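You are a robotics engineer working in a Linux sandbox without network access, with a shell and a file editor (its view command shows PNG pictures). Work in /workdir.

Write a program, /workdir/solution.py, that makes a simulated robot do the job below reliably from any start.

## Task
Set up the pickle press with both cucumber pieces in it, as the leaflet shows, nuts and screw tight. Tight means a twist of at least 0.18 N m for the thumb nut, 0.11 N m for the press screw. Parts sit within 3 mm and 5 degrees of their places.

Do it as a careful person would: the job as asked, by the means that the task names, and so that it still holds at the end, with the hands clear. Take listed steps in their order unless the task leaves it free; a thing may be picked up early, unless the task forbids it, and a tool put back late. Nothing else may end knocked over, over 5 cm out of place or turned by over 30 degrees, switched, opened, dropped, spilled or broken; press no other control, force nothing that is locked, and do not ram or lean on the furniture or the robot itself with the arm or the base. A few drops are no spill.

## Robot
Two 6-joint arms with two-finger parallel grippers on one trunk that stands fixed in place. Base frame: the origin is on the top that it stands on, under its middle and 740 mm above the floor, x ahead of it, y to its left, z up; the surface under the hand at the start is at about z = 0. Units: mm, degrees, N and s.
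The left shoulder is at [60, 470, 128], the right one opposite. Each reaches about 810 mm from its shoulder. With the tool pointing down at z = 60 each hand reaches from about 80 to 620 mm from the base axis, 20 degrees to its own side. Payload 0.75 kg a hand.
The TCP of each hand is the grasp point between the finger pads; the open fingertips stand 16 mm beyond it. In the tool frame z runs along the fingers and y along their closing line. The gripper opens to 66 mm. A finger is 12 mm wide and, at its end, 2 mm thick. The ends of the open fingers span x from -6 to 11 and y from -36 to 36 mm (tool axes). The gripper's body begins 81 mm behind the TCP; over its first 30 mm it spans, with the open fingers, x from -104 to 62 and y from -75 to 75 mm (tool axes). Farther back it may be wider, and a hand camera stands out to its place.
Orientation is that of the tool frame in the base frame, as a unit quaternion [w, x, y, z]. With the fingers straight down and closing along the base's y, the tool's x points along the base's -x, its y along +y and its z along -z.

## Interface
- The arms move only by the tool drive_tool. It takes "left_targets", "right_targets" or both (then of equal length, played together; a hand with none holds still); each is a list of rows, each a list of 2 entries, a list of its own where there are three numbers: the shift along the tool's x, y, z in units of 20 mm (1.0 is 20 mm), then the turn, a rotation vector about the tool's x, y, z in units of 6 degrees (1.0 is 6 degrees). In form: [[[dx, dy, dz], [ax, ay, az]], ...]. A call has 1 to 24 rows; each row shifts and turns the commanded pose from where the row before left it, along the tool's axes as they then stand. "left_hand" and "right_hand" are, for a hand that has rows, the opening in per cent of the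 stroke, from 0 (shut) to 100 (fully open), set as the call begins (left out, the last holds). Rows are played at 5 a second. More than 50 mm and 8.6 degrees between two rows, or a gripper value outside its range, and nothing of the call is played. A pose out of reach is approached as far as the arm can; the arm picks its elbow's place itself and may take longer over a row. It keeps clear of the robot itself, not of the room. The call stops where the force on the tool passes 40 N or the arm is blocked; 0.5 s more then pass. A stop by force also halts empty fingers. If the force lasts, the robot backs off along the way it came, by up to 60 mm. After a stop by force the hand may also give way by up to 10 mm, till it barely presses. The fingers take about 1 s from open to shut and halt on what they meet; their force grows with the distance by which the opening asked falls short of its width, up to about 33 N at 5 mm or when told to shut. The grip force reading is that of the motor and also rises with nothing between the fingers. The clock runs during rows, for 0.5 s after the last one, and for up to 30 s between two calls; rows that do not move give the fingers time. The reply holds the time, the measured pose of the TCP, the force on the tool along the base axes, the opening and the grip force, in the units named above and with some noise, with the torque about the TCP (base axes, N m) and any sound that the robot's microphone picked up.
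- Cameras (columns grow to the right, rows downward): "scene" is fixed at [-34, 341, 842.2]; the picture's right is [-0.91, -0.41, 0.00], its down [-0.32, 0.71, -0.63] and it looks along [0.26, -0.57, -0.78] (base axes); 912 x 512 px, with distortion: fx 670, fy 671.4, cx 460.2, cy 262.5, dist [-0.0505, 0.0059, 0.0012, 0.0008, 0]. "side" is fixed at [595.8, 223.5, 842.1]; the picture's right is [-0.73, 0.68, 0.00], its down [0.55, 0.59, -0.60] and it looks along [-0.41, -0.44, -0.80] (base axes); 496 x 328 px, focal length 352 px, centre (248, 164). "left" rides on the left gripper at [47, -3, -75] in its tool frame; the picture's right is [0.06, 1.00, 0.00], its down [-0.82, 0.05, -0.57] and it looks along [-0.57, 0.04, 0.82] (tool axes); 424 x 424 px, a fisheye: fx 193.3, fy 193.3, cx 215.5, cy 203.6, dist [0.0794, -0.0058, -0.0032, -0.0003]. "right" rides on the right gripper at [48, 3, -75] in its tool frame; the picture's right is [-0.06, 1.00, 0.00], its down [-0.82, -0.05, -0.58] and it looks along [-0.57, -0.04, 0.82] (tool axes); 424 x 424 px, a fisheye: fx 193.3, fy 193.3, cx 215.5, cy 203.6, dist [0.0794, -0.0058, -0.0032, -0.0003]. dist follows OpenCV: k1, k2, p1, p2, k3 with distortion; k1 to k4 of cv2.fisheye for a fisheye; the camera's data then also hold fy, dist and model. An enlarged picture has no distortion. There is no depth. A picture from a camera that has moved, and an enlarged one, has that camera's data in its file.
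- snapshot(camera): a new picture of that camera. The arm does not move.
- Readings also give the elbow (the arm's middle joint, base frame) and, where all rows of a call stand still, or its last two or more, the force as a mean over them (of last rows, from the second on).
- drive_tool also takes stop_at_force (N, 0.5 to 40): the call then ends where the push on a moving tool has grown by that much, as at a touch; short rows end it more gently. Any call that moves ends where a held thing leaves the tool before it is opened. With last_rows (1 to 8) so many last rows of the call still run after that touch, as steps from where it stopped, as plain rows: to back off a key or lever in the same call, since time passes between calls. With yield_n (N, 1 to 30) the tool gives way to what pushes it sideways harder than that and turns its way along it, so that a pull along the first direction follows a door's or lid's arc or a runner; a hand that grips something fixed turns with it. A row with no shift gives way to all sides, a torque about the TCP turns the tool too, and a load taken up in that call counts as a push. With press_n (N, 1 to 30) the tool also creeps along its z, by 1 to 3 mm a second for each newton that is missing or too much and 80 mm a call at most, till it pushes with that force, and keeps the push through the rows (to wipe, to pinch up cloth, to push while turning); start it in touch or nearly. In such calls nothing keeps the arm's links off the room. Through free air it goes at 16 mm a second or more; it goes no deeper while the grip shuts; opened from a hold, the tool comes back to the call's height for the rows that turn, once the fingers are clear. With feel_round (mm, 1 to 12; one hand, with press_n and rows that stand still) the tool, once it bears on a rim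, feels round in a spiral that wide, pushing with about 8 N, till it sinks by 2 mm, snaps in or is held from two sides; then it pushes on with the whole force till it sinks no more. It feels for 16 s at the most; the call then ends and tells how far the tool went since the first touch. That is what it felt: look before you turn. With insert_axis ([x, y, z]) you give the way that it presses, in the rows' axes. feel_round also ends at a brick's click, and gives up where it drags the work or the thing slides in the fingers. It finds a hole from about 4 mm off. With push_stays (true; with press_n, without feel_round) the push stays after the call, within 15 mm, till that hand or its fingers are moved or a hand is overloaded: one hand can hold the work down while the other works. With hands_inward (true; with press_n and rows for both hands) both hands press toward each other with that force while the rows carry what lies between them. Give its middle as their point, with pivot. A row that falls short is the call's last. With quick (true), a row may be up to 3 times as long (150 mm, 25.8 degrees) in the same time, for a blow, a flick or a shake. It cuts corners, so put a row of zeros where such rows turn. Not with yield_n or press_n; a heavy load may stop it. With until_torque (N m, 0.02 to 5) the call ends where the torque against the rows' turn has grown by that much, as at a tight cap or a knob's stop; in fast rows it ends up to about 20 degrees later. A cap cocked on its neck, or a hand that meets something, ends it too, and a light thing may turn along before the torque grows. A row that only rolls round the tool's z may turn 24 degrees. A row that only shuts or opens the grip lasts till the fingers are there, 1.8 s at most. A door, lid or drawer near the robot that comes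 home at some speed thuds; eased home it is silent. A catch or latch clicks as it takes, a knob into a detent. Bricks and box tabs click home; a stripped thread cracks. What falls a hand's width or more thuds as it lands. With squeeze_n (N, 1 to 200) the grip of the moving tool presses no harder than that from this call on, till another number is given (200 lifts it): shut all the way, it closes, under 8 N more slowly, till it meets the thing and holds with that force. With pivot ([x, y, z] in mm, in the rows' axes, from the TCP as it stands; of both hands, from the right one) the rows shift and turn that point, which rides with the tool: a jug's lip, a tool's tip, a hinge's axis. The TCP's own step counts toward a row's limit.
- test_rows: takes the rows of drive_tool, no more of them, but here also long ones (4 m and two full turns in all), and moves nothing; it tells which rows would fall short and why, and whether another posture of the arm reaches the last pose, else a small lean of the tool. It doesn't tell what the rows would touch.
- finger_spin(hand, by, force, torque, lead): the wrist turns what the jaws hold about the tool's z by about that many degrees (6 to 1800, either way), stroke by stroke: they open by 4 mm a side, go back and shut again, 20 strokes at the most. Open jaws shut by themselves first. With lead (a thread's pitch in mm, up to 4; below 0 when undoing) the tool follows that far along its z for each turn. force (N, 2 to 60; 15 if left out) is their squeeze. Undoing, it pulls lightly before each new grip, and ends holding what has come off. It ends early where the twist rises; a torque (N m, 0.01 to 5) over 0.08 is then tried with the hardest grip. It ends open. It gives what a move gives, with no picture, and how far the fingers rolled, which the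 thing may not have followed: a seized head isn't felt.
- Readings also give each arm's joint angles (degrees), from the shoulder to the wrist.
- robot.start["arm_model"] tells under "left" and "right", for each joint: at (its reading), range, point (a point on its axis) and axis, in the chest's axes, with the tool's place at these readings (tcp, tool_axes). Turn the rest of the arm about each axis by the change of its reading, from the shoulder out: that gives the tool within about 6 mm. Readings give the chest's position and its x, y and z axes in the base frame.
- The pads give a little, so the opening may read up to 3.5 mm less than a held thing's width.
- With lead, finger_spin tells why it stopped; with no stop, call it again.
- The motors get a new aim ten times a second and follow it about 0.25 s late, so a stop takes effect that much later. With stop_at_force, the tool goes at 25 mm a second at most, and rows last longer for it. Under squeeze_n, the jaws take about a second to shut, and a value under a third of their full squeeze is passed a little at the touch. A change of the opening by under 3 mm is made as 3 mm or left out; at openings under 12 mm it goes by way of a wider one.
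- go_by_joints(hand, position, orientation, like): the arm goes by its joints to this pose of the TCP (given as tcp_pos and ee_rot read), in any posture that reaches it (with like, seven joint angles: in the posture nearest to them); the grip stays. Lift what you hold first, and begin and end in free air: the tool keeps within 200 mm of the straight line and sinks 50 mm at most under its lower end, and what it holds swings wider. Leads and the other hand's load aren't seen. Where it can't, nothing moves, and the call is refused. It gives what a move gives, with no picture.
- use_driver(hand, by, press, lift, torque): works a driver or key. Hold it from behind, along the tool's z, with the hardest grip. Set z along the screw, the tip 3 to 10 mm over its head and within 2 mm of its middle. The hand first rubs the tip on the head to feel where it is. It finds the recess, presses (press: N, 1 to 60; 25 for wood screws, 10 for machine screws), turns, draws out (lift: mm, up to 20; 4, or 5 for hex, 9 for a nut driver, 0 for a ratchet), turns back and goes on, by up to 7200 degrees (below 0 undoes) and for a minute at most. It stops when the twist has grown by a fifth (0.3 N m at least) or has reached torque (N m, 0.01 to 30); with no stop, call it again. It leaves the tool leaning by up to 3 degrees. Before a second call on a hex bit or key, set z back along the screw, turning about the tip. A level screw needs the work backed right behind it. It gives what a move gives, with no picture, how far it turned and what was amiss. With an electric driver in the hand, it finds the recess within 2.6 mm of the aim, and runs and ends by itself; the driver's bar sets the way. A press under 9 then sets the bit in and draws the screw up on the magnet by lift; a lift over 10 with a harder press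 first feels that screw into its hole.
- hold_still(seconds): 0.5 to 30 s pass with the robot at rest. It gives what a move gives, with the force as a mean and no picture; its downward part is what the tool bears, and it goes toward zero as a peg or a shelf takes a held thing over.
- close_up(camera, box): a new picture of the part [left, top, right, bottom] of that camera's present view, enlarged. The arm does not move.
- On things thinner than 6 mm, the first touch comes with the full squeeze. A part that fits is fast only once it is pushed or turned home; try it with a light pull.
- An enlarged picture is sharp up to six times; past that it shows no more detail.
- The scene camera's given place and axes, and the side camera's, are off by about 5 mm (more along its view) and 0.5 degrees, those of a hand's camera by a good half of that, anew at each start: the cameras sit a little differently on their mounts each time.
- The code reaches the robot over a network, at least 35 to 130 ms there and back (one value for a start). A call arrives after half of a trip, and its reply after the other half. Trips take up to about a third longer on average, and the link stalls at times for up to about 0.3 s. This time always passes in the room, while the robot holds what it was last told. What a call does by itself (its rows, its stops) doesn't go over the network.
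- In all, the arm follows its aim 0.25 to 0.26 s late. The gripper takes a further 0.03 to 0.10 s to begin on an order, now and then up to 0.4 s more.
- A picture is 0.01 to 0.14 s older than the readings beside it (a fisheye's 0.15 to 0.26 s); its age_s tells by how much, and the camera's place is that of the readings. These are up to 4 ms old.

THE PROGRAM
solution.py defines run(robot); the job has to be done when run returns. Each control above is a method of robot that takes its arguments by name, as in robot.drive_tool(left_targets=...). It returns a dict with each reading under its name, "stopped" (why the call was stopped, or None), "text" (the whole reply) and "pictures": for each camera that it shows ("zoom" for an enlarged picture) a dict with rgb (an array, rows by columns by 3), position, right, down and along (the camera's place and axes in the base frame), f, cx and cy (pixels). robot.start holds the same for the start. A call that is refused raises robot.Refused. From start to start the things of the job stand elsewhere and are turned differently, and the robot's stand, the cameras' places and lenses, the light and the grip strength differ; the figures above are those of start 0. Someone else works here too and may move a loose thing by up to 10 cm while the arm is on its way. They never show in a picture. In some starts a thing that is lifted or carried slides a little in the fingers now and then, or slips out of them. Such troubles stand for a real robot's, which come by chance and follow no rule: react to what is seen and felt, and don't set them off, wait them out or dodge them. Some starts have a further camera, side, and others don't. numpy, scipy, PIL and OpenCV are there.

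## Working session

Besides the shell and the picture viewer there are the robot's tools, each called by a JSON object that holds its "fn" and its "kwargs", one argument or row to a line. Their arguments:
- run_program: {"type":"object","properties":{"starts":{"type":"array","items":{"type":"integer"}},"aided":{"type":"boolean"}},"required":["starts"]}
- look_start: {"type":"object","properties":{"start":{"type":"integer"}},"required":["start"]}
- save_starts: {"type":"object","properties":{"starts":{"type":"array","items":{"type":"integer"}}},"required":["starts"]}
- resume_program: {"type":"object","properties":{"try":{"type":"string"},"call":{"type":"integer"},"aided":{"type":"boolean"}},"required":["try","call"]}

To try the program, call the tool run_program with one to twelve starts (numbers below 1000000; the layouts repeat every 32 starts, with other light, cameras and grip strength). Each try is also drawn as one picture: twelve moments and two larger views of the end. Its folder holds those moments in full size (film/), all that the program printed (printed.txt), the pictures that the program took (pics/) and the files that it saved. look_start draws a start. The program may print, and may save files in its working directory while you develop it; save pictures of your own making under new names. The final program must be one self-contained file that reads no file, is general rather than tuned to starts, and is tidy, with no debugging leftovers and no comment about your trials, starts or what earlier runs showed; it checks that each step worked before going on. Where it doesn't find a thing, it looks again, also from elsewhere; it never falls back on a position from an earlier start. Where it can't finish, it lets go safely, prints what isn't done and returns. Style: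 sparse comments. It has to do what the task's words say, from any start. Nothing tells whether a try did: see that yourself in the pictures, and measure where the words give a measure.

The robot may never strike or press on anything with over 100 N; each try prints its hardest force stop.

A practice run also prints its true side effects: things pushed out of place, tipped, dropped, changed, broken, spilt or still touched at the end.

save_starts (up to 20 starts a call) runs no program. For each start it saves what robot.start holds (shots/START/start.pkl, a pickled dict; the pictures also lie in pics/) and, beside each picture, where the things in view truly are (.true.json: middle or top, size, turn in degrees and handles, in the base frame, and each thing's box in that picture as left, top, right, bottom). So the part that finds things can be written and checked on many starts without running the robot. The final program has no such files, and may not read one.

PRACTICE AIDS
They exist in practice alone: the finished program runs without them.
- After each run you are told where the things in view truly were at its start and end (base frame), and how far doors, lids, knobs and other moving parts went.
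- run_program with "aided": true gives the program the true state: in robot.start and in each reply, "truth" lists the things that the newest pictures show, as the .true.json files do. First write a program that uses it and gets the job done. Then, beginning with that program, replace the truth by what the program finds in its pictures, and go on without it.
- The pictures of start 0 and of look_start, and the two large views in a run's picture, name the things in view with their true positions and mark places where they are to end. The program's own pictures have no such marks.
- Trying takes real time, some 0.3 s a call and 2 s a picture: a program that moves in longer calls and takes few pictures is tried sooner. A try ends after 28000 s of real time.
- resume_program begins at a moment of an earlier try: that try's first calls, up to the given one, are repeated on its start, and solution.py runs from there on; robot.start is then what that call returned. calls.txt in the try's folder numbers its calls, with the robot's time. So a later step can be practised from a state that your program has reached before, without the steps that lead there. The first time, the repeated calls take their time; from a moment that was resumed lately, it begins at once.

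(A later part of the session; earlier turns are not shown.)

View /tmp/b.png

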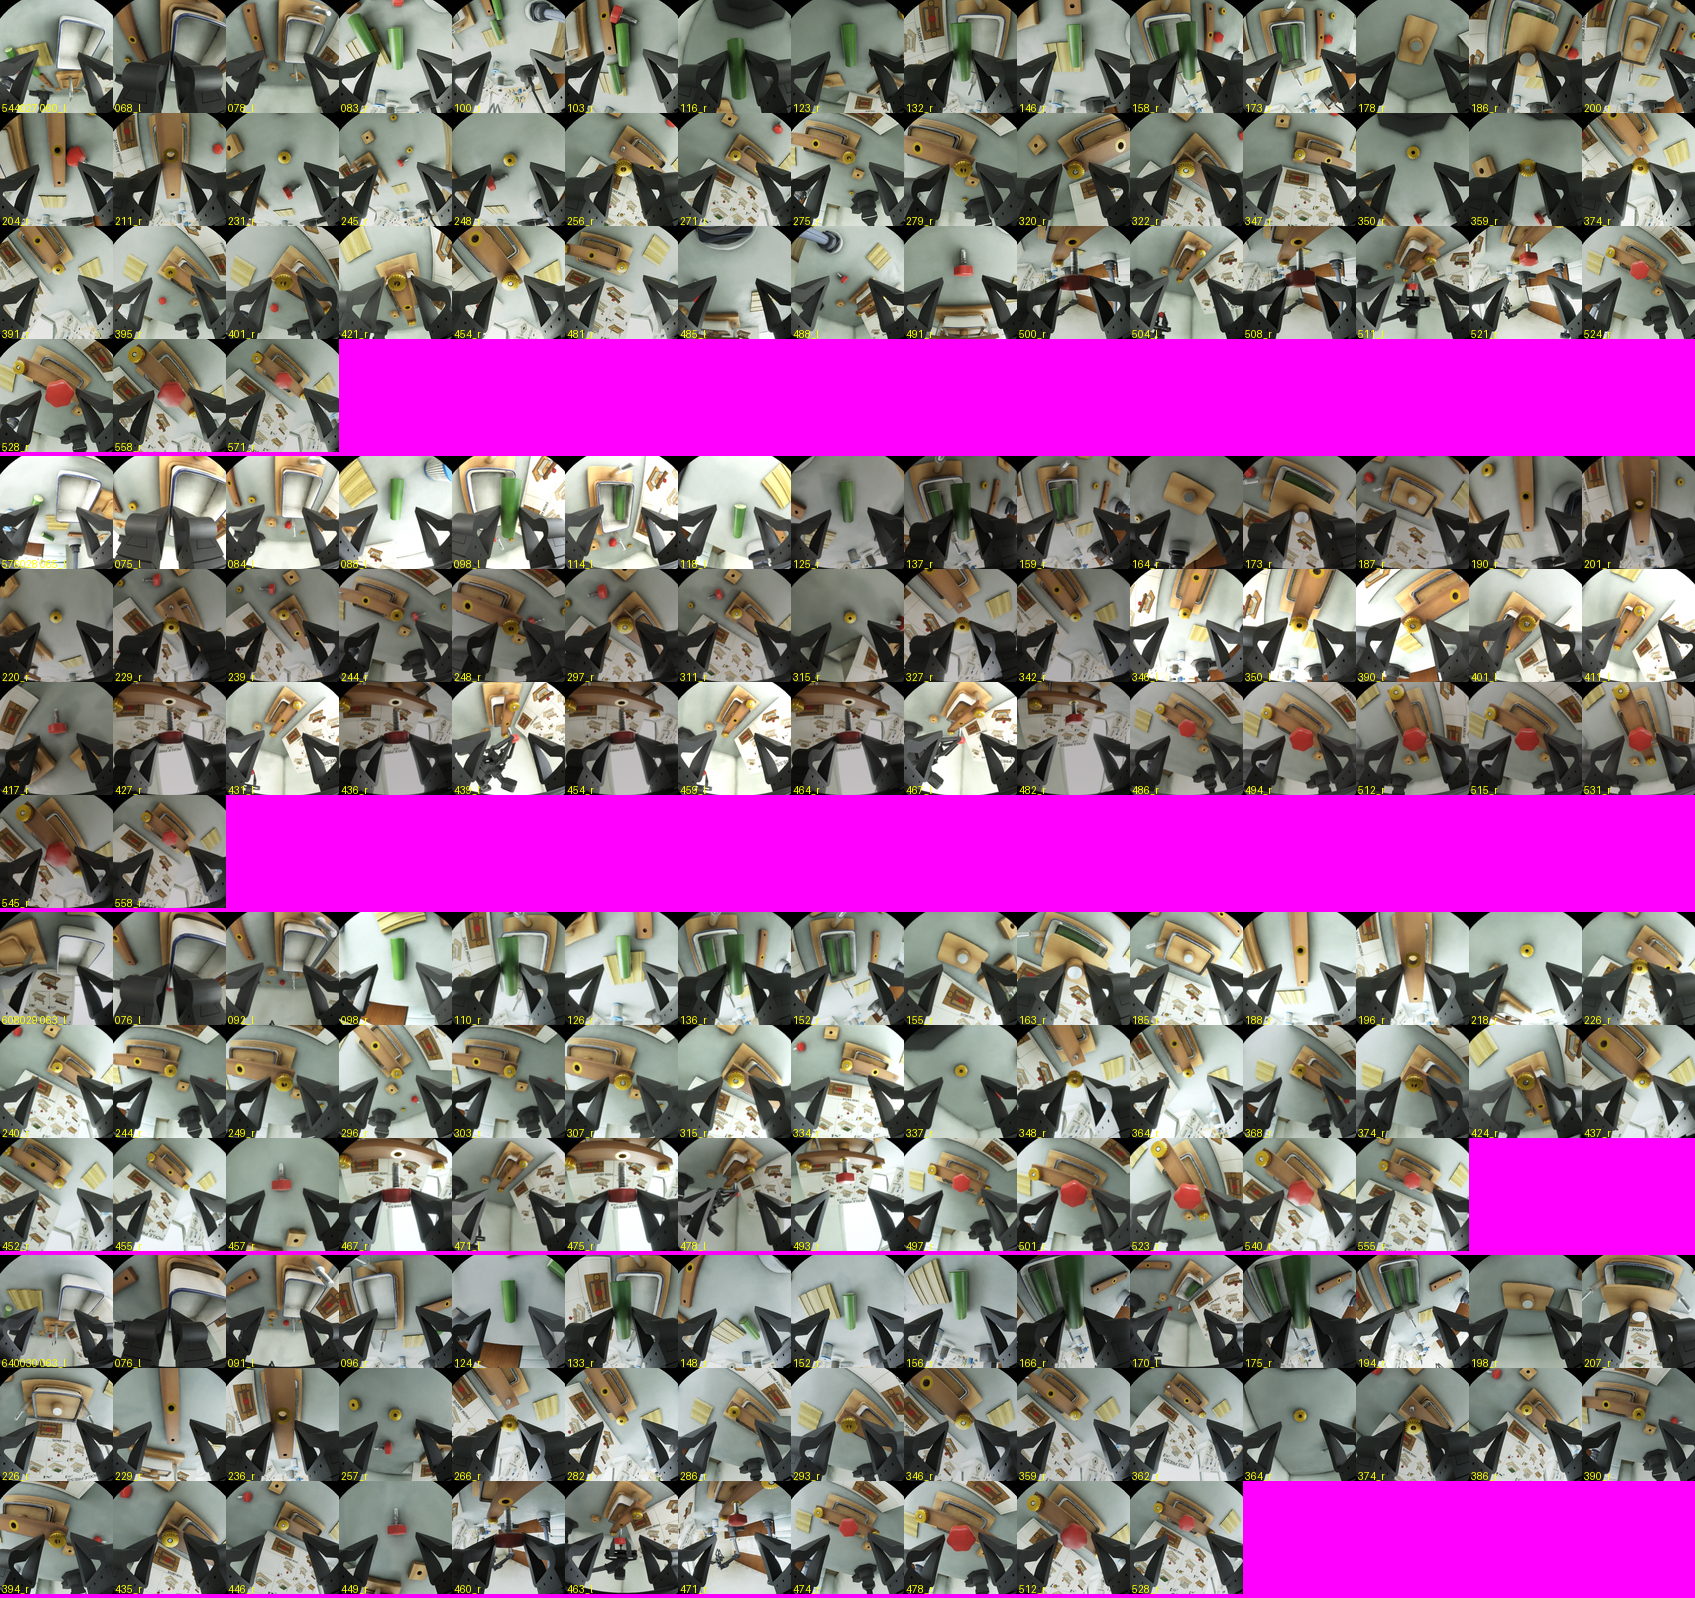

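View /tmp/a.png

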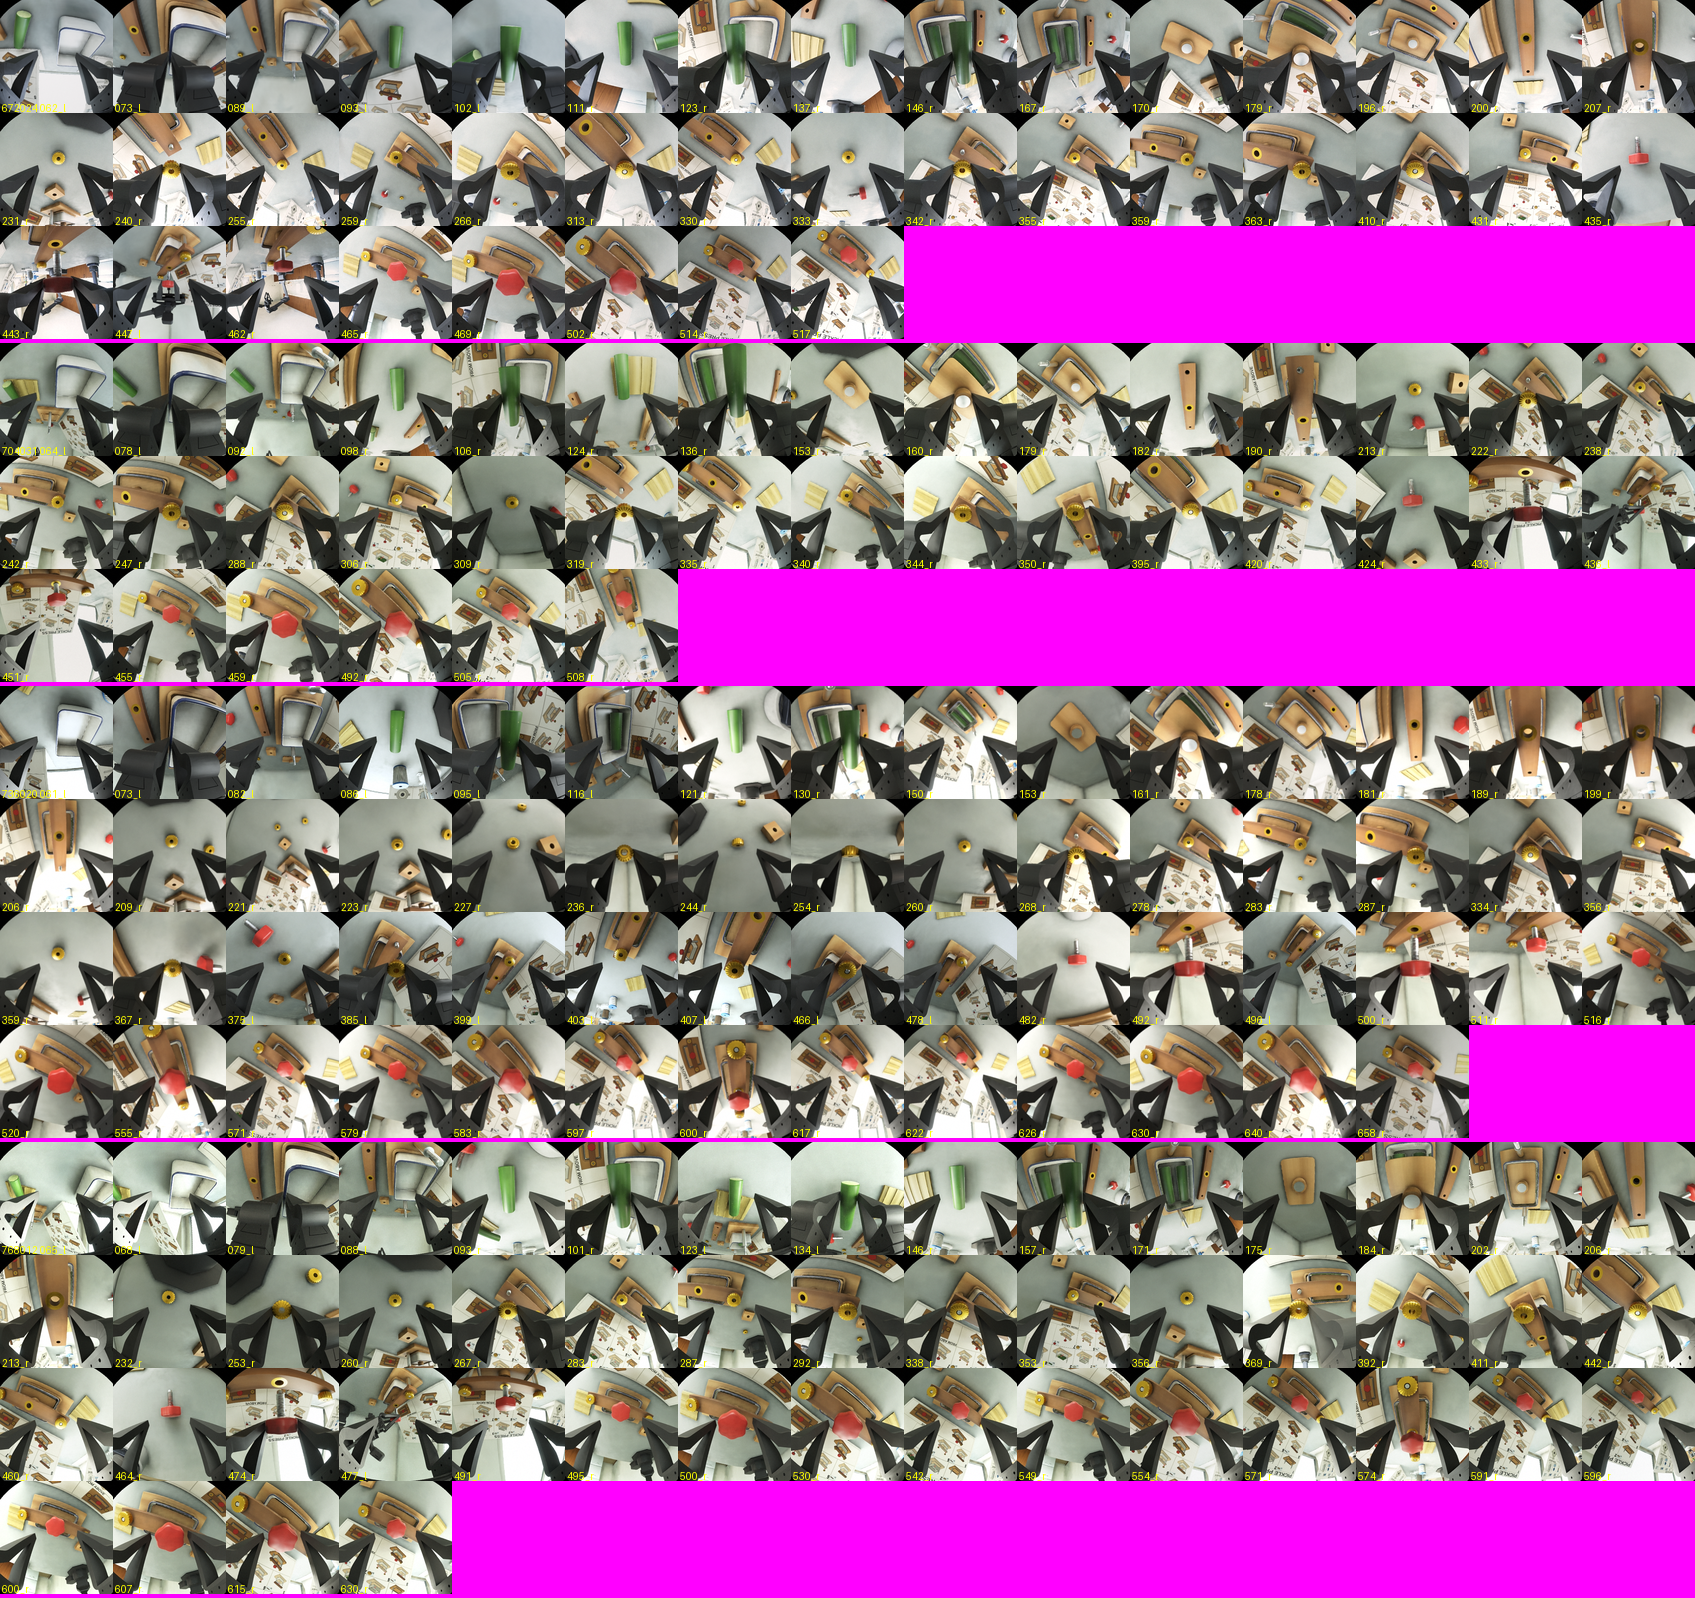

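```bash
cd /workdir && cmp solution.py runs/079_start768012/solution.py && echo same && python3 -m py_compile solution.py && sed -n 1,22p solution.py && grep -nE "open\(|pickle\.|np\.load|imread|imwrite|truth|DEV|exec\(|time\.sleep" solution.py; grep -nE "#" solution.py | grep -v -- "------" | cut -c1-170; grep -n "print(" solution.py
```

```text
same
"""Assembles the pickle press: dish, cucumbers, lid, yoke, thumb nuts, press screw.

Poses are 4 x 4 matrices in the base frame; lengths are in mm, angles in degrees.
"""
import contextlib
import itertools
from collections import namedtuple
from functools import lru_cache

import cv2
import numpy as np
from scipy.spatial.transform import Rotation

norm, inv = np.linalg.norm, np.linalg.inv


class Failed(Exception):
    """A step cannot be carried on."""


class Retry(Exception):
    """The part is not where it was thought to be; its step begins again."""
277:ON_EDGE = shift(z=YOKE_H / 2) @ turn(x=90)  # in the yoke: its middle, with z toward a narrow side
279:# Solids are upright prisms: length, width, corner radius, bottom, top, x of the middle, wall.
322:# An edge is (points, tangents, outward directions, look); the look says what changes across it.
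400:# Weights of red, green and blue that give a value which rises outward across the edge.
413:        self.axes = np.eye(3)  # of sigma, which says how far a fit may move the thing
434:# The finger's cross-section along the tool's z: z, x from, x to, y from, y to (y from the pad).
451:# The rest of the hand as balls (x, y, z, radius): rail, the two cameras, motor and wrist.
484:SLACK = vec(0.15, 0.15, 0.15, 0.06, 0.06, 0.06)  # how far one view may lie off what its arm's figures say
633:# colour, height at which it shows, length, width, corner radius, turn after which it looks the same
795:# By how much a joint's aim has to lead it, going backward and forward; its growth with reach; how far it may vary.
799:WRIST = np.arange(6) > 2  # these joints stick and slip by coarse steps
1081:# Places to look at (x, y toward the arm's own side, the hand's turn) so that the whole table is seen.
1211:COMFORT = {"cucumber": 3, "screw": 25}  # the room that the hand likes to have round it at the part's goal
1213:TIPPING = ((40, -50, 0), (-50, 40, 12), (0, 0, 25), (20, 20, 30), (-20, -20, 30))  # first lean, last lean, cost
1215:# G is the tool's pose in the part's frame; a grip that is not final serves only to move the part elsewhere.
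1290:    if comfort < 12:  # only the fingers can do with so little room
1397:LENGTHWISE = {"yoke": vec(14, 0, 0), "cucumber": vec(0, 0, 14)}  # their flanks fit anywhere along this
1750:TIGHT, LASTING = 0.32, 0.265  # twists as read, with the wrist's friction in them
1751:PAD = vec(1.5, 0, 11)  # off the tool's axis, toward the pads' middle, or they squeeze a round part out
1754:# The pads' height when the part is home and its growth with the part's, the fingers' opening,
1755:# the part's width over its flats, its pitch, its height when home, and how the arm bears down to keep the frame put.
2118:                print(f"The {arm.name} hand could not be taken away: {error}.")
2131:            print(f"Stopped: {error}. Not done: {', '.join(name for name, _ in steps[done:])}.")
2134:    print("The pickle press is set up.")
```

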